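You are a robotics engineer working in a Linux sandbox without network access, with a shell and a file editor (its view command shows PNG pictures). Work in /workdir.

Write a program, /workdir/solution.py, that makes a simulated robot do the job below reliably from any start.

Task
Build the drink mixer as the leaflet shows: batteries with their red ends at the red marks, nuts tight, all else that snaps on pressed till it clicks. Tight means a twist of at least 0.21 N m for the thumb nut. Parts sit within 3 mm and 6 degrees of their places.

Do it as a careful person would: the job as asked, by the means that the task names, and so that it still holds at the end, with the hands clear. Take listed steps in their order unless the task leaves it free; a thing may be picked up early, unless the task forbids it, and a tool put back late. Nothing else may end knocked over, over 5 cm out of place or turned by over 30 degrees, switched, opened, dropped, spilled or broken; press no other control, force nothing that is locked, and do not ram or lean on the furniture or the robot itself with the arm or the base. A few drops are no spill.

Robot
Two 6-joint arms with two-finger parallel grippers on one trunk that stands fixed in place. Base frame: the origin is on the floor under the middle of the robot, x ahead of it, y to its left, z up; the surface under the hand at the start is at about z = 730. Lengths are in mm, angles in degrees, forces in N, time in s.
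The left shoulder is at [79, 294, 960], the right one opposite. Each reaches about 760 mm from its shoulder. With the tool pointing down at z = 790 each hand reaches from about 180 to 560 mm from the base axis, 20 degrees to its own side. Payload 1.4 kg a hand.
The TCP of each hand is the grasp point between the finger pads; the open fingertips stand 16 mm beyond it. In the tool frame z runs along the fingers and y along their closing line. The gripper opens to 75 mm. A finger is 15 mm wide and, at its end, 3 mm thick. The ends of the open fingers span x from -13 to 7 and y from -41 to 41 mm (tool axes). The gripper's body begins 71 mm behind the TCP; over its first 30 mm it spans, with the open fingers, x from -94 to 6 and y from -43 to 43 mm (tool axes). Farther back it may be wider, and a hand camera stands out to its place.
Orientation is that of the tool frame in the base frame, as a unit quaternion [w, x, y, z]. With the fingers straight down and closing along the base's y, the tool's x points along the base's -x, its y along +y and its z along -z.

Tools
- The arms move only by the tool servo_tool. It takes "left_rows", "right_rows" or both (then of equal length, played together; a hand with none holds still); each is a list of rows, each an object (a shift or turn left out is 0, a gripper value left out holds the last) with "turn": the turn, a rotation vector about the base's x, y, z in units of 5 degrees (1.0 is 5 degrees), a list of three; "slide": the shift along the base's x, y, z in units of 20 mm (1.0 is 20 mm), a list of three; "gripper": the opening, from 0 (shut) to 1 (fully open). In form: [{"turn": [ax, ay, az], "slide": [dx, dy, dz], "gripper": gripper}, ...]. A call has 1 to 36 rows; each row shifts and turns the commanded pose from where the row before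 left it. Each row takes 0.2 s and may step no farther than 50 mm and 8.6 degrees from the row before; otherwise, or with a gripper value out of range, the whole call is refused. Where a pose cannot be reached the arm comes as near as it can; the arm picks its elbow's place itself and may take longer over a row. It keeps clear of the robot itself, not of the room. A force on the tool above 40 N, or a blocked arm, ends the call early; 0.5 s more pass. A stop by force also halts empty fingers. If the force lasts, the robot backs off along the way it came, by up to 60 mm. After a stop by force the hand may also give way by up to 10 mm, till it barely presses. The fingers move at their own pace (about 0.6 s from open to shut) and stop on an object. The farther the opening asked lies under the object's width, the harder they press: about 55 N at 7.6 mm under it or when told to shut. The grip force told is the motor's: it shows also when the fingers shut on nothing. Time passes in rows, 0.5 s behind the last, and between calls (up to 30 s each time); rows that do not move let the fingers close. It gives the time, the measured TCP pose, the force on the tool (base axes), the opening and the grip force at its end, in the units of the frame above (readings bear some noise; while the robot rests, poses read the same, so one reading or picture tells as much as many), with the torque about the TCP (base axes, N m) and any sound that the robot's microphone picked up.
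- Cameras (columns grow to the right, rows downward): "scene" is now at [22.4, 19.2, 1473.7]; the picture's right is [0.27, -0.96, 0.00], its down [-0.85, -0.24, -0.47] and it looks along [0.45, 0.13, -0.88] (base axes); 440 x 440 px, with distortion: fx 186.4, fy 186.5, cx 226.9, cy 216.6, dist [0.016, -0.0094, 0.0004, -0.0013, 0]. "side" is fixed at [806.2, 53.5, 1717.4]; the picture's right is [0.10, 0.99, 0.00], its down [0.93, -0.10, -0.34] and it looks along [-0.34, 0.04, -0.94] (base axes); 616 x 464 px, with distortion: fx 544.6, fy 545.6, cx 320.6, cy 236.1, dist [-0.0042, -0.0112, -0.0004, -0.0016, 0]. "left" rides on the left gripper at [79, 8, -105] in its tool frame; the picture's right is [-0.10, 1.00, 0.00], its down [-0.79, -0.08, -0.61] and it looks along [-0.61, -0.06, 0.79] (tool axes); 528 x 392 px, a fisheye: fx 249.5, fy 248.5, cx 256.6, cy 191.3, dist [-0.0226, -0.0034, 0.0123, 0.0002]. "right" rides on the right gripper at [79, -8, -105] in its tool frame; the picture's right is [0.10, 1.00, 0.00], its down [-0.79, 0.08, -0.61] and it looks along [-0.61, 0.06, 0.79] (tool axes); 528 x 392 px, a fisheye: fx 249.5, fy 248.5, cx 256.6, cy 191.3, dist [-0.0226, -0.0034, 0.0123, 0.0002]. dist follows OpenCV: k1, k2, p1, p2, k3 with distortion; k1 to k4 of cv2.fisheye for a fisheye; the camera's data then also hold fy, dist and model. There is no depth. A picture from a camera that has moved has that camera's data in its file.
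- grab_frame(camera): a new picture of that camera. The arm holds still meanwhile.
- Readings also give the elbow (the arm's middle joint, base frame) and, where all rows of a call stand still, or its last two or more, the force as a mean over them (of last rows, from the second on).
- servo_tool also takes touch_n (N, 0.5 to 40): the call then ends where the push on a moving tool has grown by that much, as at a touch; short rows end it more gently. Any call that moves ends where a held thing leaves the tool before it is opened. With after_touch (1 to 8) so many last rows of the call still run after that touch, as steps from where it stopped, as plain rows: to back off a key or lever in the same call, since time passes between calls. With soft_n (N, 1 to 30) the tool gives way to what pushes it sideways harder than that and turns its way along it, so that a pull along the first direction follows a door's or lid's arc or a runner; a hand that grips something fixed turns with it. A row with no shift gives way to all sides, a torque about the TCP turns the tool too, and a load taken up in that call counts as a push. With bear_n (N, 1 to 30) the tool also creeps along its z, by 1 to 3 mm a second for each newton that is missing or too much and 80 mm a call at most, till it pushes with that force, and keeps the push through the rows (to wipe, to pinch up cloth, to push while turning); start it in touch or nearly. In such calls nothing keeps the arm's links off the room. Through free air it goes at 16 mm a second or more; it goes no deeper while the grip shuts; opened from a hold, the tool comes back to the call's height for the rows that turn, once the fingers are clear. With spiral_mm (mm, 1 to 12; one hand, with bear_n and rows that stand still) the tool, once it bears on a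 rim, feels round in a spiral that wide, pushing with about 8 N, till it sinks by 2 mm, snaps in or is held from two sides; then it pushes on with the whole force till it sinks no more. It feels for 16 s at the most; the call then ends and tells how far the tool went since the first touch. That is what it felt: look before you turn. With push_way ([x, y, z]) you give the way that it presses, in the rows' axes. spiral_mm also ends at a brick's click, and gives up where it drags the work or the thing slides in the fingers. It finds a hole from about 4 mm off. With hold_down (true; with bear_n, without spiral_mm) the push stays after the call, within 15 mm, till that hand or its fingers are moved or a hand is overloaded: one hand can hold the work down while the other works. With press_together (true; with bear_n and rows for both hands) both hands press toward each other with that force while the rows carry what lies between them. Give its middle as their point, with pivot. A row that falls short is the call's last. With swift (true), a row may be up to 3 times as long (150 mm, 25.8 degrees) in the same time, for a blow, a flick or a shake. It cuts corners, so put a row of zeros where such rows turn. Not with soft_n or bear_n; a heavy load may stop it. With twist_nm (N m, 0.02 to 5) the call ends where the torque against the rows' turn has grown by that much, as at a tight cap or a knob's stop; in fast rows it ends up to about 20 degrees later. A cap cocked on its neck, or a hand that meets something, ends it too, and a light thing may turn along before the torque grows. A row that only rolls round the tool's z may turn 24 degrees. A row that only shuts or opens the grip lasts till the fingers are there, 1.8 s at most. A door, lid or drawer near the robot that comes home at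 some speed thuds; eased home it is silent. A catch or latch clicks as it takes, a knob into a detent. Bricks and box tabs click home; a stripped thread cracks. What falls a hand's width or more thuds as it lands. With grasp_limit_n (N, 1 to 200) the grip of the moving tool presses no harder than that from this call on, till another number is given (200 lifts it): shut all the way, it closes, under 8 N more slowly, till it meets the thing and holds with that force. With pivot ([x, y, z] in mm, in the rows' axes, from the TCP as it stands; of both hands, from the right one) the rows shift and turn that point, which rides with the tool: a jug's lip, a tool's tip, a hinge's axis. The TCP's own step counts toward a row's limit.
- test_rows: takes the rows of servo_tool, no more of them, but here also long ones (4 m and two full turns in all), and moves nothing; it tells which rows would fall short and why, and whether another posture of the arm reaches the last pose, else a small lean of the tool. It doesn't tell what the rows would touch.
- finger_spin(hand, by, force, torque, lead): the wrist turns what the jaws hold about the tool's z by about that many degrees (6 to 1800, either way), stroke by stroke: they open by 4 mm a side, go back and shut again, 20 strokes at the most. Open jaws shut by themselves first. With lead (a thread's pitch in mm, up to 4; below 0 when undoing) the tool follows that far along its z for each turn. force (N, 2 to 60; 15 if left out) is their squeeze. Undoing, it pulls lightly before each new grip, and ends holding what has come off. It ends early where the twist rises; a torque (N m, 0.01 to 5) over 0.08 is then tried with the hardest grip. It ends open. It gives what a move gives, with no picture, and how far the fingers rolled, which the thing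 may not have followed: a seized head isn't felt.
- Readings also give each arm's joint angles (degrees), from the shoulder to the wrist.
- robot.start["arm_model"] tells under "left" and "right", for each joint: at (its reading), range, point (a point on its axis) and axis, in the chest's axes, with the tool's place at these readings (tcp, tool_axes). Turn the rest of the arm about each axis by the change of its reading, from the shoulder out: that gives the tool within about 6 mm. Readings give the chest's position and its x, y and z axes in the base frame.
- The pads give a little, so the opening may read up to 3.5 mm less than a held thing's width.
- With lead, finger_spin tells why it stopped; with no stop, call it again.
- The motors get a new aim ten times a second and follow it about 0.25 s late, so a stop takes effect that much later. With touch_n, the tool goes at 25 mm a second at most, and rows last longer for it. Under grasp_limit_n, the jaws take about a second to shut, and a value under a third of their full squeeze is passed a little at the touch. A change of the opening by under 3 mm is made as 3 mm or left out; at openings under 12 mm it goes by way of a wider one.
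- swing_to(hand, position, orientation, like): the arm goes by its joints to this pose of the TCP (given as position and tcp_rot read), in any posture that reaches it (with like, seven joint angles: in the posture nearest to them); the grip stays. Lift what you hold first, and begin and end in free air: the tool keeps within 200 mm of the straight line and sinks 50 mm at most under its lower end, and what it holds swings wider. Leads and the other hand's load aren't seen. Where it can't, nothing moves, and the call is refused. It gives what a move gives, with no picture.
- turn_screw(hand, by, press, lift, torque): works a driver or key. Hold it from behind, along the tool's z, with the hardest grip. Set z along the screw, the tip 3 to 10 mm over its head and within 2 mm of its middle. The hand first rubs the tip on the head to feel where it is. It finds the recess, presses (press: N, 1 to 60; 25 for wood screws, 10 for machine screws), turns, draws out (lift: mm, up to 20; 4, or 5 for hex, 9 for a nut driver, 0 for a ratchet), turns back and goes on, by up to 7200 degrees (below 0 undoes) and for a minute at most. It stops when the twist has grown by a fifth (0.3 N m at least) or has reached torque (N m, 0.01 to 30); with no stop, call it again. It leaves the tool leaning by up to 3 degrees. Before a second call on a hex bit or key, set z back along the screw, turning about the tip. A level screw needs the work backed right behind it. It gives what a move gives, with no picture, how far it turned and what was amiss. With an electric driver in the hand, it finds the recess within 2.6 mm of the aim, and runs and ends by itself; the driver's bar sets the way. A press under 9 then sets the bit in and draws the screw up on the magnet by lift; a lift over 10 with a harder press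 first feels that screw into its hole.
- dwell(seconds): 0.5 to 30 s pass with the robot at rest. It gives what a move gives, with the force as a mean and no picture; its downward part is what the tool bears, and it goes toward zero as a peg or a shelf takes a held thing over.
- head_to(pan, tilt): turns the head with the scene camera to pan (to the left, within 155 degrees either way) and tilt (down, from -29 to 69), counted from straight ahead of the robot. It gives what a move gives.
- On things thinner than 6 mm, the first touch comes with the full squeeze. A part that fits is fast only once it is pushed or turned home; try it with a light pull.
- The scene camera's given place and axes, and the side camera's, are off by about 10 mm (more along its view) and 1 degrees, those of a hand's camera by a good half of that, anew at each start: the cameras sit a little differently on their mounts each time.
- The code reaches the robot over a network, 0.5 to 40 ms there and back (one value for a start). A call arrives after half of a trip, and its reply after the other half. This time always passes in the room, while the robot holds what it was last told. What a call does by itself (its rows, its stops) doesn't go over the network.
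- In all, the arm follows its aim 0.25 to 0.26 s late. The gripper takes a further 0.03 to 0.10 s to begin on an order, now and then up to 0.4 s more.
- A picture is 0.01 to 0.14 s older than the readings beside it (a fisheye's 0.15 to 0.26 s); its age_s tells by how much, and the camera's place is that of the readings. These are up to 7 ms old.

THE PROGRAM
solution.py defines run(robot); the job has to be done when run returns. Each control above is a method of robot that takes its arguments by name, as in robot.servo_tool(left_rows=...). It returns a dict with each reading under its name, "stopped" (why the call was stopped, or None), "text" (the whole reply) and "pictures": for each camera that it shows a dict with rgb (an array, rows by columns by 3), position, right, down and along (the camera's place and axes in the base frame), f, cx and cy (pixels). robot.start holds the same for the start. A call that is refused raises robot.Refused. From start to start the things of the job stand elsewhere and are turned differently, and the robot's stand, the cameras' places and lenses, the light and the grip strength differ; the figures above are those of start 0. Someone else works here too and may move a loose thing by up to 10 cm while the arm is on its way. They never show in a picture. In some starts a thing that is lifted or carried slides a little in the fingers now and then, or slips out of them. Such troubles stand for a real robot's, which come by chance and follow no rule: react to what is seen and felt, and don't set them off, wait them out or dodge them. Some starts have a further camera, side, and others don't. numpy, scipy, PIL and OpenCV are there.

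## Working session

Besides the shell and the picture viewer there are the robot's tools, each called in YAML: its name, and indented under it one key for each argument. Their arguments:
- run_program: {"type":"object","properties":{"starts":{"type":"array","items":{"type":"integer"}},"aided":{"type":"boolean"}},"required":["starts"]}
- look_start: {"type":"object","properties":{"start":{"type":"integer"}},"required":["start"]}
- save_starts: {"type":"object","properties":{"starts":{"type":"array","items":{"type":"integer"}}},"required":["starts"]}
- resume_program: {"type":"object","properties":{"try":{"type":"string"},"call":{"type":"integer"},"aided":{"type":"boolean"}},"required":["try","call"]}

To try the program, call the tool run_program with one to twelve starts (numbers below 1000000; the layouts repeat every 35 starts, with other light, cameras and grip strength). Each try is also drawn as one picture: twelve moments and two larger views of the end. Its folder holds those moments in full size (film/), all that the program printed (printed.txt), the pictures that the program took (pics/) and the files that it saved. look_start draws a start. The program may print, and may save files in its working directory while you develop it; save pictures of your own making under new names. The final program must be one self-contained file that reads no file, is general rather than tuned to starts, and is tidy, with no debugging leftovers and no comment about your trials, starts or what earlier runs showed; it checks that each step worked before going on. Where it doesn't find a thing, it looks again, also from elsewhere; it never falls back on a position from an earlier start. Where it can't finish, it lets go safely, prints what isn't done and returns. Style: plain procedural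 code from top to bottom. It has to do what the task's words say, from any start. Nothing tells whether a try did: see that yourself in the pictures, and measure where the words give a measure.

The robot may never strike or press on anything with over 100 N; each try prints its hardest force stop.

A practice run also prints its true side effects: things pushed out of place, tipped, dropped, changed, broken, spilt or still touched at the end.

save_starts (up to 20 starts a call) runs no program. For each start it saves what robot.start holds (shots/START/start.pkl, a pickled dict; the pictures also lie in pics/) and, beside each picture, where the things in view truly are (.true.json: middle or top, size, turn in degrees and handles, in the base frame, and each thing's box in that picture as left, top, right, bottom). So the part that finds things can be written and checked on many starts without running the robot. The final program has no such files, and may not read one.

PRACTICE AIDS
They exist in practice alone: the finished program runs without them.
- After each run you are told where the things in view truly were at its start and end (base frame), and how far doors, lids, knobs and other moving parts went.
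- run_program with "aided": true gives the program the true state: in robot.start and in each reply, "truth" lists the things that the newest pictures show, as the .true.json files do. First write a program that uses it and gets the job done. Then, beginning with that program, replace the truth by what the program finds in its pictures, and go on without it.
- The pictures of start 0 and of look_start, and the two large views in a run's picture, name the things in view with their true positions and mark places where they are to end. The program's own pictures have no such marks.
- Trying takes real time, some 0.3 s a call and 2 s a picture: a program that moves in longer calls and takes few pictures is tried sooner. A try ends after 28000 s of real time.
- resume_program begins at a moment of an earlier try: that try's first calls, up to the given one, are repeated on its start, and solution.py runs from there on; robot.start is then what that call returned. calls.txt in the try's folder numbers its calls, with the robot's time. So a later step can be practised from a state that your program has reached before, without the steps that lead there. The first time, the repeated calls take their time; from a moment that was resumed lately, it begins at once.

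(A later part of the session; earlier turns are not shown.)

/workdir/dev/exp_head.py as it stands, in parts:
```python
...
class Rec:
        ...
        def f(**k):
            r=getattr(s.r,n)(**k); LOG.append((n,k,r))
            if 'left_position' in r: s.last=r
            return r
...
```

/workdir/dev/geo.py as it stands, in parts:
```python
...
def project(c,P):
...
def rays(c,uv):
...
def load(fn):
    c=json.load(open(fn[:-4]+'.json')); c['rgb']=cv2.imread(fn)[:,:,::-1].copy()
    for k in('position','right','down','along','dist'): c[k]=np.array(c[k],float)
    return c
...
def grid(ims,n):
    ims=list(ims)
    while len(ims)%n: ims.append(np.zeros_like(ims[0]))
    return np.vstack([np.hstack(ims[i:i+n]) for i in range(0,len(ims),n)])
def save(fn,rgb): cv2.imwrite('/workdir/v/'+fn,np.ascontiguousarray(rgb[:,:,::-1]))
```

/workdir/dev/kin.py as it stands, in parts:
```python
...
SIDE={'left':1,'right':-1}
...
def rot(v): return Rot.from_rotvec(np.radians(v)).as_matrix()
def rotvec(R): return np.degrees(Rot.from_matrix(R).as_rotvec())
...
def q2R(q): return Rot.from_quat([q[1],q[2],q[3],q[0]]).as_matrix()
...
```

run_program:
  starts: [2]

```text
start 2: the program ran to its end; ended at 214 s after 215 calls; force stops 0; side effects: none; picture: runs/005_start2/film.png
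truly, at the start (base frame, mm): mixer base middle [496.0, -7.0, 815.0], turned -86.0 degrees; drip dish middle [569.0, 269.0, 736.0], turned 79.0 degrees; steel beaker middle [557.0, 173.0, 775.0], turned -90.0 degrees; motor bridge middle [263.0, -169.0, 736.0], turned -170.0 degrees; post sleeve middle [425.0, -347.0, 795.0], turned -90.0 degrees; buffer ring middle [336.0, 77.0, 734.0], turned 124.0 degrees; post sleeve middle [475.0, -347.0, 795.0], turned -90.0 degrees; buffer ring middle [382.0, -53.0, 734.0], turned 85.0 degrees; whisk middle [394.0, -194.0, 786.0], turned -14.0 degrees; mixer battery middle [247.0, 225.0, 737.0], turned -126.0 degrees; mixer battery middle [214.0, 32.0, 737.0], turned 16.0 degrees; mixer battery middle [271.0, -33.0, 737.0], turned 19.0 degrees; mixer battery middle [297.0, 139.0, 737.0], turned -133.0 degrees; thumb nut middle [309.0, -357.0, 737.0], turned -34.0 degrees; thumb nut middle [558.0, -204.0, 737.0], turned -5.0 degrees; battery cover middle [424.0, 290.0, 740.0], turned -93.0 degrees
truly, at the end (base frame, mm): mixer base middle [496.0, -7.0, 815.0], turned -86.0 degrees; drip dish middle [569.0, 269.0, 736.0], turned 79.0 degrees; steel beaker middle [557.0, 173.0, 775.0], turned -90.0 degrees; motor bridge middle [263.0, -169.0, 736.0], turned -170.0 degrees; post sleeve middle [425.0, -347.0, 795.0], turned -90.0 degrees; buffer ring middle [336.0, 77.0, 734.0], turned 124.0 degrees; post sleeve middle [475.0, -347.0, 795.0], turned -90.0 degrees; buffer ring middle [382.0, -53.0, 734.0], turned 85.0 degrees; whisk middle [394.0, -194.0, 786.0], turned -14.0 degrees; mixer battery middle [247.0, 225.0, 737.0], turned -126.0 degrees; mixer battery middle [214.0, 32.0, 737.0], turned 16.0 degrees; mixer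 battery middle [271.0, -33.0, 737.0], turned 19.0 degrees; mixer battery middle [297.0, 139.0, 737.0], turned -133.0 degrees; thumb nut middle [309.0, -357.0, 737.0], turned -34.0 degrees; thumb nut middle [558.0, -204.0, 737.0], turned -5.0 degrees; battery cover middle [424.0, 290.0, 740.0], turned -93.0 degrees
  0. ] [0.  0.  0.1] [0. 0. 0.] [-1.0, 1.0, -0.5]
[0.  0.  1.5] [ 0.1 -1.   1.1] [0. 0. 0.] [-1.6, 1.3, 0.0]
[0.  0.  1.5] [ 0.1 -0.1  1.9] [0. 0. 0.] [-1.4, 1.0, -0.1]
[0.  0.  1.5] [ 0.2 -0.3  1.5] [0. 0. 0.] [-0.7, 0.3, -1.3]
[0.  0.  1.5] [-1.7 -0.9  0.5] [-0.   0.2 -0.1] [-1.4, 0.6, -0.6]
[0.  0.  1.5] [ 1.1 -0.3  2.5] [-0.1 -0.2  0.1] [-1.5, 0.1, -0.2]
[0.  0.  1.5] [-0.1  0.1  1.3] [ 0.   0.1 -0. ] [-0.8, 0.3, 0.5]
[ 0.   0.  -1.5] [ 0.  -0.4 -0.1] [-0.  -0.1  0. ] [-0.6, 1.2, 0.3]
[ 0.   0.  -1.5] [ 0.3  0.2 -1.3] [-0.  -0.1  0. ] [0.5, -0.5, 0.5]
[ 0.   0.  -1.5] [-0.3  0.  -2. ] [ 0.   0.1 -0. ] [0.0, -0.5, 0.6]
[ 0.   0.  -1.5] [ 0.4 -0.1 -1.2] [0. 0. 0.] [-0.2, -0.7, 1.1]
[ 0.   0.  -1.5] [-0.5 -0.8 -0.7] [0. 0. 0.] [4.0, -1.2, 1.5]
[ 0.   0.  -1.5] [ 0.4  0.4 -1.5] [-0.  -0.1  0. ] [-0.1, 0.3, 1.3]
right [290. -58. 960.] [-2.4 -1.3  0. ] [-0.  -0.3 -0.4] [-0.8, 0.6, -0.2]
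right [ 273. -317.  959.] [ 1.9  0.3 -2.3] [-0.4  0.5  0.6] [0.1, 1.5, 1.7]
right [261. -45. 965.] [-0.7 -0.8  1. ] [ 0.3 -0.4 -0.2] [-1.2, -1.2, -1.2]
right [ 298. -159.  941.] [-1.   3.8 -1.2] [ 0.3  0.6 -0.3] [0.8, 1.2, 0.2]
right [264. -41. 944.] [ 0.8 -4.3  1.9] [ 0.4 -0.7 -0.5] [-0.8, -0.3, -0.5]
right [ 546. -259.  965.] [-0.7  3.  -2.7] [-0.3  0.6  0.4] [-1.6, 0.4, -0.2]
right [ 287. -106.  939.] [ 2.8 -1.4  0.6] [-0.6  0.4 -0. ] [1.4, 0.9, 0.5]
right [339. -14. 968.] [-1.5 -0.6  1.5] [ 0.5  0.3 -0.4] [-1.0, -1.8, -1.0]
right [ 383. -220.  942.] [ 0.2 -0.8 -1.5] [-0.2  0.1  0.7] [1.7, 0.3, 0.9]
right [ 317. -125.  956.] [-1.8  1.3 -0.8] [ 0.3  0.3 -0.6] [0.2, 0.8, 0.0]
right [506.  -2. 939.] [ 1.1 -0.3  4.1] [ 0.  -0.2  0. ] [-1.3, -1.4, -1.4]
right [ 291. -115.  950.] [ 2.8  0.5 -1.1] [0.3 0.  0.5] [1.7, 0.4, 0.3]
right [ 446. -196.  936.] [-3.7 -0.4 -1.7] [-0.5 -0.2 -0.3] [-0.8, -0.9, -0.5]
right [ 450. -311.  951.] [ 0.8  0.  -0. ] [ 0.2 -0.6  0.4] [0.3, -0.8, -0.7]
right [ 336. -173.  960.] [-0.2 -2.5  1.6] [-0.1 -0.6 -0.7] [0.1, -0.1, 0.0]
right [442. -68. 953.] [-1.  -0.8 -1.3] [-0.7  0.6 -0.2] [-0.6, -1.2, -0.7]
right [ 334. -182.  971.] [ 3.   1.5 -1.8] [-0.1 -0.8  0.8] [1.5, 0.5, 0.7]
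right [481. -24. 971.] [-4.7 -1.7  2.6] [ 0.8  0.2 -0.1] [-1.9, -1.5, -0.4]
right [311. -65. 957.] [ 3.4  3.7 -3.1] [-0.1 -0.2 -0.4] [0.2, 0.8, -0.5]
right [ 316. -253.  948.] [-1.2  0.9 -0. ] [-0.3  0.   0.1] [0.4, 0.5, 0.3]
right [ 304. -150.  952.] [-0.5 -4.2 -0.8] [ 0.4 -0.2 -0. ] [-1.4, -0.5, -0.7]
right [508.   2. 972.] [-1.2  0.1  3. ] [-0.2 -0.3 -0.2] [-2.5, -1.2, -0.7]
```

```bash
cd /workdir/runs; ls; cat $(ls | tail -1)/printed.txt
```

```text
002_start1
003_start1
005_start2
left [409. 313. 941.] [ 1.2 -0.6  3.2] [-0.3 -0.2  0.5] [0.0, -0.3, 0.9]
left [352. 256. 949.] [ 2.7  0.5 -2.6] [-0.   0.1 -0.2] [-0.6, 0.2, -0.6]
left [313.  72. 969.] [ 1.6 -2.3  0.8] [-0.4  0.1 -0.6] [-1.4, 2.5, -0.4]
left [410.  21. 963.] [-1.4 -0.7 -0.5] [0.6 0.5 0.1] [0.3, -2.4, 0.2]
left [262. 165. 956.] [2.8 0.8 0.7] [ 0.2 -0.4 -0.2] [1.0, -1.0, 1.0]
left [434.  71. 973.] [-3.  -0.3  0.8] [-0.4 -0.4  0.6] [-2.4, 0.9, -1.3]
left [296. 267. 966.] [-0.8  3.8 -1.5] [ 0.5  0.7 -0.1] [1.2, -0.7, 1.0]
left [309.   9. 973.] [ 1.6 -1.6 -2.7] [0.6 0.1 0.2] [0.3, 1.2, -0.2]
left [335. -18. 964.] [-0.3 -2.1  3.4] [-0.6 -0.4  0. ] [-2.4, 1.3, -0.6]
left [317. 204. 971.] [-0.5  2.4 -2.6] [ 0.1 -0.   0.4] [-0.6, 0.0, 0.1]
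left [283. 202. 952.] [ 0.8 -0.5 -0.1] [ 0.3 -0.2 -0.2] [-0.9, 0.5, 0.0]
left [432. 274. 968.] [-3.3 -1.7  1.8] [-0.6 -0.2  0.1] [-3.1, -0.9, -1.2]
left [284.  51. 948.] [-0.2  1.2 -1.4] [0.3 0.2 0.1] [-0.8, 1.1, -0.7]
left [551. 251. 971.] [ 3.5 -2.3  1.5] [ 0.1 -0.3 -0.3] [-2.5, 0.6, -0.6]
left [464. 155. 938.] [-0.7  3.6 -1.6] [0.7 0.  0.5] [0.0, 1.4, -0.4]
left [407. 255. 948.] [ 0.1 -2.6 -2.7] [ 0.   0.1 -0.6] [0.8, -0.8, 1.3]
left [549. 121. 948.] [-0.1  3.   4.6] [-0.8 -0.5  0.2] [-1.2, 0.5, 0.0]
left [308. 117. 945.] [ 1.  -2.7 -1.8] [ 0.2  0.4 -0.4] [0.3, -0.2, 0.2]
left [312. 326. 969.] [-2.   0.6 -1.4] [ 0.3 -0.  -0.3] [-0.1, 0.1, -0.5]
left [368. 156. 936.] [-0.7  2.7  1.1] [-0.1  0.1  0. ] [-1.6, -0.2, -0.1]
left [482. 135. 944.] [ 0.5 -2.9 -2.6] [-0.2  0.4  0.3] [0.4, -0.8, -0.1]
left [362. 246. 936.] [ 1.7 -0.3  0.7] [ 0.4 -0.4 -0.6] [1.8, 0.2, 0.9]
[1.5 0.  0. ] [ 1.9 -1.  -0.8] [0.1 0.1 0. ] [-2.0, 0.8, -0.6]
[1.5 0.  0. ] [ 1.   0.  -0.3] [-0.1 -0.1 -0. ] [-1.8, 1.3, -1.1]
[1.5 0.  0. ] [ 1.6 -0.4  0.1] [0. 0. 0.] [-2.0, 0.6, 0.1]
[1.5 0.  0. ] [0.8 0.3 0.9] [0. 0. 0.] [-2.3, 0.2, -0.2]
[1.5 0.  0. ] [ 1.1 -0.6 -0.1] [0. 0. 0.] [-1.0, 0.5, 0.3]
[1.5 0.  0. ] [ 1.1  0.4 -0.4] [ 0.1 -0.1  0.1] [-2.7, 0.6, -0.5]
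[-1.5  0.   0. ] [-0.6  0.1  0.2] [ 0.1  0.2 -0. ] [-0.6, 0.6, -1.3]
[-1.5  0.   0. ] [-0.1 -0.1  0.2] [-0.  -0.1  0. ] [2.5, -1.3, 0.9]
[-1.5  0.   0. ] [-1.3  0.6 -1.5] [ 0.2  0.3 -0.1] [4.5, -3.0, 0.7]
[-1.5  0.   0. ] [-2.5  0.3 -0.4] [ 0.1  0.3 -0.1] [1.6, -2.2, -0.2]
[-1.5  0.   0. ] [-0.7  0.   0.1] [0. 0. 0.] [1.4, -1.1, -1.0]
[-1.5  0.   0. ] [-1.5  0.7 -0.4] [-0.2 -0.1  0.1] [4.4, -2.7, 1.3]
[0.  1.5 0. ] [-0.4  0.1 -0.5] [0.1 0.1 0. ] [1.4, -0.6, 0.6]
[0.  1.5 0. ] [-1.2  1.5  0.3] [-0.  -0.1  0.1] [1.5, -0.5, 0.0]
[0.  1.5 0. ] [-0.6  0.8 -0.9] [ 0.  -0.  -0.1] [0.7, -1.2, 1.0]
[0.  1.5 0. ] [-0.6  2.2  0. ] [0. 0. 0.] [0.6, -0.6, 1.2]
[0.  1.5 0. ] [0.8 1.4 0.1] [0. 0. 0.] [0.4, -0.2, -0.5]
[0.  1.5 0. ] [0.8 1.4 0. ] [ 0.1 -0.1  0.1] [1.1, -1.0, 0.8]
[ 0.  -1.5  0. ] [-0.2 -0.5 -0.1] [0. 0. 0.] [-1.2, 0.0, -1.3]
[ 0.  -1.5  0. ] [-0.1 -1.2  0.4] [ 0.  -0.  -0.1] [-1.5, 0.5, 0.0]
[ 0.  -1.5  0. ] [ 0.7 -0.8  1.5] [-0.2 -0.2 -0. ] [-0.9, 1.0, -1.6]
[ 0.  -1.5  0. ] [-0.8 -2.   0.3] [0. 0. 0.] [-1.1, 1.0, 0.3]
[ 0.  -1.5  0. ] [ 1.4 -1.3  0.9] [-0.2 -0.2 -0. ] [-1.4, 0.8, -0.2]
[ 0.  -1.5  0. ] [0.  0.  0.1] [0. 0. 0.] [-1.0, 1.0, -0.5]
[0.  0.  1.5] [ 0.1 -1.   1.1] [0. 0. 0.] [-1.6, 1.3, 0.0]
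[0.  0.  1.5] [ 0.1 -0.1  1.9] [0. 0. 0.] [-1.4, 1.0, -0.1]
[0.  0.  1.5] [ 0.2 -0.3  1.5] [0. 0. 0.] [-0.7, 0.3, -1.3]
[0.  0.  1.5] [-1.7 -0.9  0.5] [-0.   0.2 -0.1] [-1.4, 0.6, -0.6]
[0.  0.  1.5] [ 1.1 -0.3  2.5] [-0.1 -0.2  0.1] [-1.5, 0.1, -0.2]
[0.  0.  1.5] [-0.1  0.1  1.3] [ 0.   0.1 -0. ] [-0.8, 0.3, 0.5]
[ 0.   0.  -1.5] [ 0.  -0.4 -0.1] [-0.  -0.1  0. ] [-0.6, 1.2, 0.3]
[ 0.   0.  -1.5] [ 0.3  0.2 -1.3] [-0.  -0.1  0. ] [0.5, -0.5, 0.5]
[ 0.   0.  -1.5] [-0.3  0.  -2. ] [ 0.   0.1 -0. ] [0.0, -0.5, 0.6]
[ 0.   0.  -1.5] [ 0.4 -0.1 -1.2] [0. 0. 0.] [-0.2, -0.7, 1.1]
[ 0.   0.  -1.5] [-0.5 -0.8 -0.7] [0. 0. 0.] [4.0, -1.2, 1.5]
[ 0.   0.  -1.5] [ 0.4  0.4 -1.5] [-0.  -0.1  0. ] [-0.1, 0.3, 1.3]
right [290. -58. 960.] [-2.4 -1.3  0. ] [-0.  -0.3 -0.4] [-0.8, 0.6, -0.2]
right [ 273. -317.  959.] [ 1.9  0.3 -2.3] [-0.4  0.5  0.6] [0.1, 1.5, 1.7]
right [261. -45. 965.] [-0.7 -0.8  1. ] [ 0.3 -0.4 -0.2] [-1.2, -1.2, -1.2]
right [ 298. -159.  941.] [-1.   3.8 -1.2] [ 0.3  0.6 -0.3] [0.8, 1.2, 0.2]
right [264. -41. 944.] [ 0.8 -4.3  1.9] [ 0.4 -0.7 -0.5] [-0.8, -0.3, -0.5]
right [ 546. -259.  965.] [-0.7  3.  -2.7] [-0.3  0.6  0.4] [-1.6, 0.4, -0.2]
right [ 287. -106.  939.] [ 2.8 -1.4  0.6] [-0.6  0.4 -0. ] [1.4, 0.9, 0.5]
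right [339. -14. 968.] [-1.5 -0.6  1.5] [ 0.5  0.3 -0.4] [-1.0, -1.8, -1.0]
right [ 383. -220.  942.] [ 0.2 -0.8 -1.5] [-0.2  0.1  0.7] [1.7, 0.3, 0.9]
right [ 317. -125.  956.] [-1.8  1.3 -0.8] [ 0.3  0.3 -0.6] [0.2, 0.8, 0.0]
right [506.  -2. 939.] [ 1.1 -0.3  4.1] [ 0.  -0.2  0. ] [-1.3, -1.4, -1.4]
right [ 291. -115.  950.] [ 2.8  0.5 -1.1] [0.3 0.  0.5] [1.7, 0.4, 0.3]
right [ 446. -196.  936.] [-3.7 -0.4 -1.7] [-0.5 -0.2 -0.3] [-0.8, -0.9, -0.5]
right [ 450. -311.  951.] [ 0.8  0.  -0. ] [ 0.2 -0.6  0.4] [0.3, -0.8, -0.7]
right [ 336. -173.  960.] [-0.2 -2.5  1.6] [-0.1 -0.6 -0.7] [0.1, -0.1, 0.0]
right [442. -68. 953.] [-1.  -0.8 -1.3] [-0.7  0.6 -0.2] [-0.6, -1.2, -0.7]
right [ 334. -182.  971.] [ 3.   1.5 -1.8] [-0.1 -0.8  0.8] [1.5, 0.5, 0.7]
right [481. -24. 971.] [-4.7 -1.7  2.6] [ 0.8  0.2 -0.1] [-1.9, -1.5, -0.4]
right [311. -65. 957.] [ 3.4  3.7 -3.1] [-0.1 -0.2 -0.4] [0.2, 0.8, -0.5]
right [ 316. -253.  948.] [-1.2  0.9 -0. ] [-0.3  0.   0.1] [0.4, 0.5, 0.3]
right [ 304. -150.  952.] [-0.5 -4.2 -0.8] [ 0.4 -0.2 -0. ] [-1.4, -0.5, -0.7]
right [508.   2. 972.] [-1.2  0.1  3. ] [-0.2 -0.3 -0.2] [-2.5, -1.2, -0.7]
```

```bash
cd /workdir/dev; cat > t3.py <<'EOF'
from geo import *
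L=pickle.load(open('../runs/005_start2/log.pkl','rb'))
P=[(k['camera'],r['pictures'][k['camera']]) for n,k,r in L if n=='grab_frame']
l=[c['rgb'] for n,c in P if n=='left'][:22]; r=[c['rgb'] for n,c in P if n=='right']
save('a.png',grid([x[::-1,::-1] for x in l[:6]+r[:6]],3))
EOF
python3 t3.py
```

```text
(no output)
```

View /workdir/v/a.png

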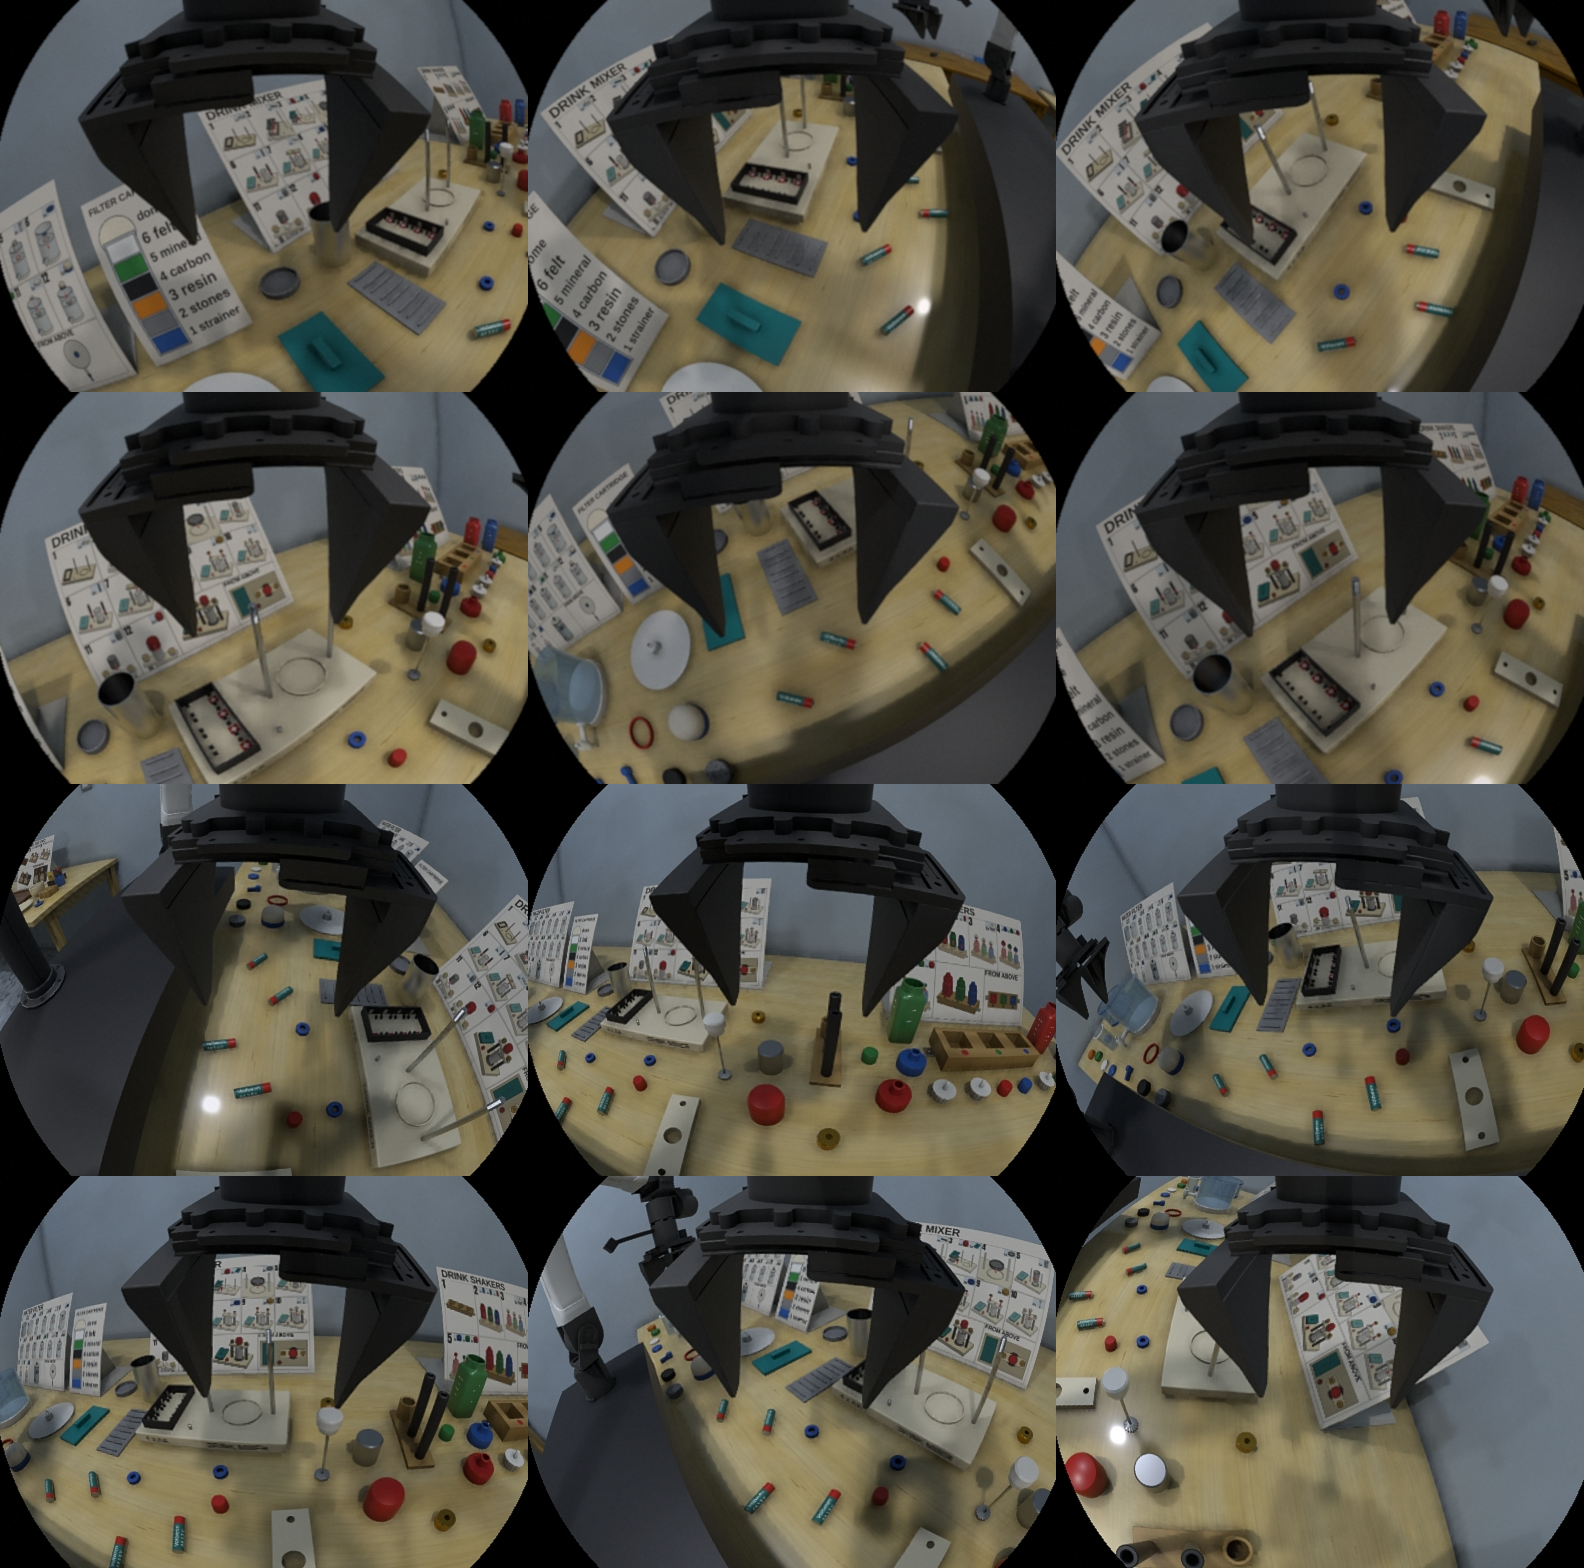

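```bash
cd /workdir/dev; cat > sfm.py <<'EOF'
from geo import *
from kin import *
import scipy.sparse as sp, scipy.sparse.linalg as spl
np.set_printoptions(precision=2,suppress=True,linewidth=170)
def frames(fn):
    L=pickle.load(open(fn,'rb')); out=[]; last=None
    for n,k,r in L:
        if 'left_position' in r: last=r
        if n=='grab_frame' and k['camera'] in SIDE:
            h=k['camera']; c=dict(r['pictures'][h]); c['hand']=h; c['q']=np.delete(last[h+'_joint angles'],2); c['p']=np.array(last[h+'_position']); c['R']=q2R(last[h+'_tcp_rot']); c['w']=last[h+'_gripper_width']; c['F']=np.array(last[h+'_wrist_force'])
            out.append(c)
    return out
def moved(c,x):
    R=rot(x[3:]); d=dict(c); d['position']=c['position']+x[:3]
    for k in('right','down','along'): d[k]=R@c[k]
    return d
def feats(c,mask):
    g=cv2.cvtColor(c['rgb'],cv2.COLOR_RGB2GRAY); g=cv2.resize(g,None,fx=1.5,fy=1.5,interpolation=cv2.INTER_CUBIC)
    k,d=cv2.SIFT_create(contrastThreshold=0.015,enable_precise_upscale=True).detectAndCompute(g,cv2.resize(mask,g.shape[::-1]))
    uv=(np.array([p.pt for p in k])+0.5)/1.5-0.5
    d=np.sqrt(d/d.sum(1,keepdims=True)); return uv,d
def tri(O,D):
    A=np.eye(3)-D[:,:,None]*D[:,None,:]
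    return np.linalg.solve(A.sum(0)+1e-9*np.eye(3),np.einsum('nij,nj->i',A,O))
def match(C,F,tol):
    parent={}
    def find(a):
        while parent.setdefault(a,a)!=a: parent[a]=parent[parent[a]]; a=parent[a]
        return a
    D=[rays(c,f[0]) for c,f in zip(C,F)]
    for i in range(len(C)):
        for j in range(i):
            S=F[i][1]@F[j][1].T; b=C[j]['position']-C[i]['position']
            n=np.cross(b,D[i]); n/=np.linalg.norm(n,axis=1,keepdims=True)+1e-9
            if np.linalg.norm(b)>30: S=np.where(np.abs(n@D[j].T)<np.radians(tol),S,0.6)
            a=S.argmax(1); s2=np.partition(S,-2,1)[:,-2]; s1=S.max(1)
            ok=(S.argmax(0)[a]==np.arange(len(a)))&((1-s1)<0.5*(1-s2))&(s1>0.92)
            I=np.nonzero(ok)[0]
            if len(I)<12: continue
            Rc=np.array([C[i][k] for k in('right','down','along')]); Rd=np.array([C[j][k] for k in('right','down','along')])
            x=D[i][I]@Rc.T; y=D[j][a[I]]@Rd.T
            E,m=cv2.findEssentialMat(x[:,:2]/x[:,2:],y[:,:2]/y[:,2:],np.eye(3),cv2.RANSAC,0.999,0.004)
            if m is None or m.sum()<12: continue
            for u in I[m.ravel()>0]: parent[find((i,u))]=find((j,a[u]))
    T={}
    for k in list(parent): T.setdefault(find(k),[]).append(k)
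    return [t for t in T.values() if len({i for i,_ in t})==len(t)>=3]
def ba(C,X,ci,pi,uv,C0,sig=(10,10,10,3,3,3),fixed=None,it=15,sc=0.7):
    C=list(C); X=X.copy(); n=len(C); sig=np.array(sig,float)
    for k in range(it):
        r=np.zeros((len(ci),2)); Jp=np.zeros((len(ci),2,3)); Jc=np.zeros((len(ci),2,6))
        for i,c in enumerate(C):
            m=ci==i; P=X[pi[m]]; u=project(c,P); r[m]=u-uv[m]
            J=np.stack([(project(c,P+e*0.01)-u)/0.01 for e in np.eye(3)],-1); Jp[m]=J; Jc[m,:,:3]=-J
            Jc[m,:,3:]=np.cross(J,(P-c['position'])[:,None,:])*np.pi/180
        e=np.linalg.norm(r,axis=1); s=max(sc,20*0.6**k if it>10 else 0); w=np.sqrt(1/(1+(e/s)**2))/0.4
        r*=w[:,None]; Jp*=w[:,None,None]; Jc*=w[:,None,None]
        V=np.zeros((len(X),3,3)); np.add.at(V,pi,np.einsum('nki,nkj->nij',Jp,Jp)); V+=1e-4*np.eye(3)
        if fixed is not None: V[fixed]+=1e3*np.eye(3)
        gp=np.zeros((len(X),3)); np.add.at(gp,pi,np.einsum('nki,nk->ni',Jp,r))
        U=np.zeros((n,6,6)); np.add.at(U,ci,np.einsum('nki,nkj->nij',Jc,Jc)); gc=np.zeros((n,6)); np.add.at(gc,ci,np.einsum('nki,nk->ni',Jc,r))
        for i in range(n): U[i]+=np.diag(1/sig**2); gc[i]+=diff(C[i],C0[i])/sig**2
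        W=np.einsum('nki,nkj->nij',Jc,Jp); rr=(ci[:,None,None]*6+np.arange(6)[:,None]+0*np.arange(3)).ravel(); cc=(pi[:,None,None]*3+0*np.arange(6)[:,None]+np.arange(3)).ravel()
        Vi=np.linalg.inv(V); Ws=sp.csr_matrix((W.ravel(),(rr,cc)),(6*n,3*len(X))); Y=sp.csr_matrix(((W@Vi[pi]).ravel(),(rr,cc)),(6*n,3*len(X)))
        S=sp.block_diag(U).toarray()-(Y@Ws.T).toarray(); dc=np.linalg.solve(S,-gc.ravel()+Y@gp.ravel())
        X+=np.einsum('nij,nj->ni',Vi,-gp-(Ws.T@dc).reshape(-1,3)); C=[moved(c,d) for c,d in zip(C,dc.reshape(-1,6))]
    return C,X,e,np.sqrt(np.diag(np.linalg.inv(S))).reshape(-1,6)
def axes(c): return np.array([c['right'],c['down'],c['along']]).T
def diff(c,c0): return np.r_[c['position']-c0['position'],rotvec(axes(c)@axes(c0).T)]
def solve(C0):
    masks={}
    for h in SIDE:
        G=np.array([c['rgb'].mean(2) for c in C0 if c['hand']==h])
        if len(G): masks[h]=cv2.erode((np.percentile(G,85,axis=0)>75).astype(np.uint8)*255,np.ones((9,9)))
    F=[feats(c,masks[c['hand']]) for c in C0]; C=C0
    for tol in(8,0.8):
        T=match(C,F,tol); X=[];ci=[];pi=[];uv=[]
        for t in T:
            O=np.array([C[i]['position'] for i,_ in t]); D=np.array([rays(C[i],F[i][0][u]) for i,u in t]); P=tri(O,D)
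            if np.ptp(O,axis=0).max()<40 or ((P-O)*D).sum(1).min()<60 or np.linalg.norm(P-O[0])>1500: continue
            for i,u in t: ci.append(i); pi.append(len(X)); uv.append(F[i][0][u])
            X.append(P)
        ci,pi,uv=np.array(ci),np.array(pi),np.array(uv)
        C,X,e,sd=ba(C,np.array(X),ci,pi,uv,C0); print(len(X),len(e),np.median(e),(e<1).mean(),np.bincount(ci[e<1],minlength=len(C)))
    return C,X,ci,pi,uv,e
if __name__=='__main__':
    C0=frames('../runs/005_start2/log.pkl'); out=solve(C0); pickle.dump((C0,out),open('sfm5.pkl','wb'))
    for c,c0 in zip(out[0],C0): d=diff(c,c0); print(c['hand'],c['q'],d, 'tool',c['R'].T@d[3:])
EOF
time python3 sfm.py
```

```text
3439 29686 0.20506159614328376 0.9144377821195177 [497 328 275 251 175 293 224 277 230 312 324 317 125 289 238 465 330 267 298 304 341 382 288 295 312 300 297 302 298 298 310 289 286 275 302 302 297 295 309 309 298 288
 301 320 323 322 295 297 300 296 298 298 302 304 322 324 328 292 267 353 368 651 477 151 551 572 248 693 445 492 347 290 548 500 567 445 372 604 427 364]
3707 31668 0.20481503469826443 0.9193191865605659 [546 348 291 260 207 321 254 310 252 339 364 370 141 384 240 494 349 280 321 313 346 428 307 311 309 309 308 309 307 312 315 307 302 288 309 312 308 301 319 321 308 303
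 301 322 333 328 313 303 314 313 305 302 312 298 334 337 336 299 319 403 412 713 497 178 601 607 280 722 473 554 403 320 592 555 645 506 401 671 470 418]
left [  0.9  -2.6 118.9  31.   90.3 -22.4] [-3.19 -4.6  -2.32  0.14  1.44 -0.98] tool [0.94 1.17 0.9 ]
left [ 13.7   5.4 106.1  60.8  88.7 -46.1] [-5.76 -6.77 -5.05 -0.44  1.45 -1.04] tool [1.58 0.27 0.89]
left [46.3 27.  74.  80.2 99.2  1.8] [ 5.4  -1.99 -3.33  1.19  1.09 -0.98] tool [-0.1   1.43  1.22]
left [40.6 27.  75.6 54.3 98.6 14.3] [ 4.57  2.42 -0.8   2.11  0.7  -1.28] tool [-0.94  1.45  1.89]
left [34.2 14.  97.  80.7 97.2 21.7] [ 5.11 -0.58 -4.26  0.27  1.22 -1.09] tool [-0.16  1.02  1.3 ]
left [33.5 39.3 52.3 77.6 95.3  3.1] [ 3.3   0.45 -0.45  1.2   1.2  -1.26] tool [-0.17  1.53  1.45]
left [ 20.7 -21.1 127.7  51.3 100.8 -34.2] [-3.4  -8.39 -6.54  0.67  1.53 -1.33] tool [1.13 0.93 1.56]
left [ 43.3   6.4 103.4  42.8  87.   47.6] [ 8.73  6.09 -5.21  2.37 -0.12 -0.74] tool [-2.04  0.16  1.41]
left [42.7 20.2 85.5 53.  83.5 42.6] [ 7.67  4.86 -4.67  2.06 -0.05 -1.08] tool [-1.81  0.41  1.4 ]
left [ 29.  -22.9 130.6  39.5  94.7 -41.4] [-4.58 -7.75 -6.01  1.47  0.98 -1.34] tool [0.98 1.04 1.69]
left [ 18.8 -16.4 125.3  49.9  87.   16.9] [ 1.63 -1.14 -3.06  0.86  0.82 -1.12] tool [-0.43  1.03  1.19]
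left [ 3.8 28.8 70.3 77.5 86.9 -7.1] [-1.03 -1.08 -1.95 -0.9   1.1  -1.21] tool [1.17 0.96 1.09]
left [ 51.6  22.6  85.1  72.   91.6 -22.4] [ 1.22 -3.85 -3.67  1.19  0.96 -1.1 ] tool [0.59 1.37 1.14]
left [ 7.7 41.7 50.  65.1 98.5 11.9] [-1.51  5.32  1.6   0.34  1.85 -1.32] tool [0.09 1.72 1.51]
left [ 20.4  34.6  68.2  67.9  83.6 -37.9] [-3.78 -2.53 -1.88  0.08  1.21 -0.96] tool [1.17 0.68 0.75]
left [  3.7   5.9 107.1  43.9  82.    2.5] [-0.87 -1.06 -0.86  0.11  1.01 -1.15] tool [0.36 1.17 0.92]
left [ 25.5  37.5  65.   49.8  96.3 -49.5] [-4.33 -0.81 -2.91  1.16  1.58 -1.18] tool [1.5  0.99 1.41]
left [ 44.7  -5.  120.   39.3 101.9 -12.4] [ 1.8  -2.8  -2.81  2.11  0.68 -1.2 ] tool [-0.04  1.66  1.89]
left [-10.1   2.2 104.8  70.2  87.8  15.4] [-1.43  0.64 -2.98 -1.26  0.96 -1.22] tool [0.77 1.47 1.12]
left [ 15.5  11.6 102.5  57.1  84.1  57.3] [ 1.42  8.97 -3.92  0.62  0.98 -0.91] tool [-1.12  0.49  0.83]
left [ 26.1  18.4  96.7  34.8  88.9 -61.1] [-7.29 -4.73 -4.68  1.26  1.25 -1.42] tool [1.6  0.64 1.49]
left [ 12.5  10.8 101.8  59.8  90.2 -16.2] [-0.9  -4.56 -2.77 -0.27  1.32 -1.27] tool [1.03 0.98 1.19]
left [28.7 26.8 79.6 58.4 89.5  0.1] [ 2.07  1.09 -0.12  0.96  1.02 -1.05] tool [-0.07  1.37  1.1 ]
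left [28.6 27.  79.4 58.4 89.5  0.1] [ 2.32  0.37 -0.21  0.98  1.01 -1.1 ] tool [-0.08  1.36  1.15]
left [28.5 27.4 78.9 58.5 89.5  0. ] [ 2.24  0.05 -0.28  0.97  1.01 -1.13] tool [-0.06  1.36  1.17]
left [28.5 27.5 78.5 58.8 89.5  0. ] [ 2.05 -0.1  -0.2   0.98  1.01 -1.22] tool [-0.05  1.37  1.26]
left [28.4 27.8 78.  59.  89.5  0. ] [ 1.85 -0.17  0.02  0.96  1.   -1.22] tool [-0.03  1.35  1.26]
left [28.3 28.  77.8 59.  89.5 -0.1] [ 2.13 -0.11  0.03  0.97  1.02 -1.23] tool [-0.03  1.37  1.27]
left [28.4 28.  77.7 59.2 89.5 -0.1] [ 1.99  0.01 -0.37  0.98  1.02 -1.17] tool [-0.06  1.37  1.22]
left [28.4 28.  77.8 59.2 89.5 -0.1] [ 2.18  0.14 -0.47  0.99  1.06 -1.15] tool [-0.06  1.41  1.2 ]
left [28.4 27.9 78.1 59.2 89.5 -0.1] [ 2.93 -0.17  0.38  0.88  0.86 -1.16] tool [-0.06  1.18  1.2 ]
left [28.5 27.6 78.7 59.1 89.5 -0.1] [ 2.29  0.47 -0.72  0.97  1.06 -1.1 ] tool [-0.05  1.4   1.14]
left [28.6 27.5 78.9 59.1 89.5  0. ] [ 2.87  0.98 -0.6   0.95  1.08 -1.01] tool [-0.05  1.41  1.05]
left [28.6 27.1 79.6 58.7 89.5  0.1] [ 2.46  0.19 -0.79  0.99  1.06 -1.16] tool [-0.06  1.41  1.2 ]
left [28.6 27.  79.9 58.7 89.5  0.1] [ 2.32  0.41 -0.53  0.97  1.05 -1.12] tool [-0.06  1.39  1.16]
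left [28.5 26.6 80.4 58.5 89.5  0.1] [ 2.   -0.17 -0.62  0.95  1.06 -1.19] tool [-0.02  1.39  1.22]
left [28.4 26.3 80.9 58.2 89.5  0. ] [ 2.28 -0.43 -0.46  0.97  1.08 -1.22] tool [-0.02  1.42  1.26]
left [28.2 26.  81.4 58.  89.5 -0.2] [ 2.01 -0.41 -0.79  0.95  1.05 -1.24] tool [-0.01  1.38  1.27]
left [28.  26.  81.5 58.  89.5 -0.4] [ 1.92 -0.61 -0.45  0.96  1.03 -1.22] tool [-0.03  1.37  1.26]
left [27.8 25.9 81.5 58.  89.5 -0.6] [ 1.99 -0.32 -0.62  0.96  1.05 -1.23] tool [-0.02  1.39  1.27]
left [27.9 25.9 81.5 58.  89.5 -0.6] [ 2.12  0.11 -0.55  0.96  1.03 -1.17] tool [-0.04  1.37  1.21]
left [28.  26.  81.4 58.  89.5 -0.5] [ 2.4   0.4  -0.36  0.96  1.03 -1.06] tool [-0.07  1.37  1.1 ]
left [28.1 26.  81.1 58.1 89.5 -0.5] [ 2.2   0.98 -0.44  0.95  1.02 -1.  ] tool [-0.08  1.36  1.04]
left [28.4 26.  81.  58.  89.5 -0.3] [ 2.51  1.03 -0.42  0.96  1.01 -1.01] tool [-0.09  1.35  1.06]
left [28.4 26.2 80.5 58.2 89.5 -0.2] [ 2.81  0.93 -0.24  0.95  1.01 -0.99] tool [-0.08  1.35  1.04]
left [28.4 26.2 80.5 58.2 89.5 -0.2] [ 2.73  0.9  -0.21  0.95  1.   -0.99] tool [-0.08  1.34  1.04]
left [28.6 26.3 80.1 58.4 89.5 -0.1] [ 2.71  0.87 -0.37  0.98  1.03 -1.  ] tool [-0.09  1.38  1.05]
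left [28.6 26.3 79.6 58.9 89.5 -0.1] [ 2.62  0.98 -0.34  0.98  1.02 -1.01] tool [-0.1   1.37  1.07]
left [28.6 26.3 79.3 59.2 89.5 -0.1] [ 2.6   0.94 -0.27  0.97  0.97 -1.01] tool [-0.11  1.33  1.07]
left [28.8 26.3 79.2 59.5 89.6  0.1] [ 2.51  1.15 -0.64  0.99  1.   -1.02] tool [-0.11  1.36  1.07]
left [28.8 26.4 78.5 60.  89.5  0.1] [ 2.67  1.07 -0.43  0.99  1.   -1.03] tool [-0.1   1.36  1.08]
left [28.7 26.4 78.2 60.3 89.5  0.1] [ 2.48  0.99 -0.37  0.98  0.99 -1.05] tool [-0.1   1.35  1.1 ]
left [28.8 26.4 78.2 60.3 89.5  0.1] [ 2.59  1.15 -0.36  0.98  1.   -1.02] tool [-0.1   1.36  1.07]
left [28.7 26.4 78.5 59.8 89.5  0.1] [ 2.33  0.83 -0.52  0.99  1.02 -1.04] tool [-0.09  1.38  1.1 ]
left [28.7 26.4 78.9 59.5 89.6  0.1] [ 2.49  1.04 -0.51  0.97  0.98 -1.03] tool [-0.1   1.33  1.08]
left [28.7 26.4 79.2 59.2 89.5  0.1] [ 2.48  1.02 -0.19  0.97  1.01 -1.07] tool [-0.07  1.36  1.11]
left [28.9 26.4 79.4 59.  89.6  0.2] [ 2.89  1.32  0.07  0.98  1.03 -1.02] tool [-0.08  1.39  1.07]
left [28.8 26.4 79.7 58.6 89.5  0.2] [ 2.7   0.77 -0.15  0.98  1.   -1.06] tool [-0.09  1.35  1.11]
right [ 50.4  16.2  89.9  69.2  88.5 -36.4] [-2.24  3.38  1.3   1.36 -1.53  3.65] tool [ 1.15 -1.54 -3.72]
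right [ -5.1 -24.9 129.6  52.   87.9  -4.5] [-0.03 -2.28  2.98 -0.84 -3.33  4.11] tool [-0.87 -3.32 -4.11]
right [ 41.2   6.3 102.5  58.6  79.   39.6] [-7.03 -4.51  0.14  0.66 -2.51  3.74] tool [-0.73 -1.39 -4.28]
right [ 31.   -8.7 121.8  46.4  96.6  29.5] [-6.23 -1.95  3.08 -0.09 -2.19  4.1 ] tool [-1.41 -1.85 -4.03]
right [ 45.7  10.9 100.2  57.1  80.1   3.1] [-2.59 -1.79 -0.34  1.03 -2.45  3.67] tool [ 0.16 -1.77 -4.17]
right [ 13.7  30.1  75.9  48.5 102.5 -58.1] [-0.74  7.04 10.36 -0.14 -2.25  4.38] tool [ 1.89 -2.68 -3.68]
right [ 38.1   1.5 111.6  52.4  94.1  29.9] [-5.73 -2.77  1.9   0.18 -2.05  3.82] tool [-0.89 -1.81 -3.84]
right [ 51.2  21.4  81.8  59.8 100.1 -11.8] [-4.08  0.71  1.14  0.31 -1.59  3.92] tool [ 0.26 -1.92 -3.78]
right [11.3 13.6 97.2 64.4 98.3 63.2] [-9.47  2.34  7.07  0.43 -1.89  3.83] tool [-2.37 -0.79 -3.49]
right [ 36.4  -9.  120.8  39.2  99.3  23.6] [-5.4  -2.44  2.86 -0.47 -2.28  3.86] tool [-1.22 -1.89 -3.91]
right [ 37.8  38.5  66.3  42.   95.  -33.9] [-3.9   3.77  5.84 -0.31 -2.56  4.24] tool [ 0.57 -2.29 -4.36]
right [ 41.5 -10.8 123.5  38.4  98.2   9.5] [-3.02 -2.1   2.94 -0.29 -2.34  3.99] tool [-0.73 -2.07 -4.08]
right [ 16.2  12.1 103.1  38.9  83.6 -35.6] [ 0.26  2.31  7.74 -0.1  -3.32  4.11] tool [ 0.85 -2.68 -4.47]
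right [ -5.   10.1 102.1  44.   94.5  54.9] [-9.47  3.69  8.89 -0.73 -2.29  4.1 ] tool [-2.84 -0.57 -3.77]
right [ 22.3   6.6 100.9  62.2  88.5   9. ] [-3.72 -1.24  2.89  0.48 -2.69  3.7 ] tool [-0.5  -2.52 -3.81]
right [ 33.   18.9  92.1  37.5  89.9 -18.4] [-2.3   0.16  5.27 -0.23 -2.86  3.89] tool [ 0.2  -2.31 -4.24]
right [16.9 16.7 88.7 76.4 84.1 23. ] [-5.7  -0.4   2.57  0.96 -2.82  3.76] tool [-0.98 -2.38 -4.05]
right [28.2 34.3 64.4 54.8 84.8 42.1] [-10.2   -2.03   2.67  -0.41  -2.73   3.82] tool [-1.39 -1.2  -4.34]
right [42.5 16.1 91.1 61.5 89.3  2.8] [-3.52 -0.87  0.99  0.73 -2.04  3.8 ] tool [-0.02 -1.95 -3.92]
right [ 14.5 -21.  131.6  39.1  95.7  -0.9] [-1.16 -1.28  4.58 -0.68 -2.84  4.14] tool [-0.86 -2.99 -3.99]
right [ 36.5  -2.3 113.2  53.1 100.1   2.4] [-2.76 -0.59  2.78  0.3  -1.92  3.89] tool [-0.3  -2.39 -3.63]
right [ 37.5  46.5  43.2  64.4  89.  -54.7] [-4.18  8.05  6.69  0.3  -2.42  4.27] tool [ 1.22 -1.78 -4.42]
real	7m20.307s
user	13m17.710s
sys	0m21.427s
```

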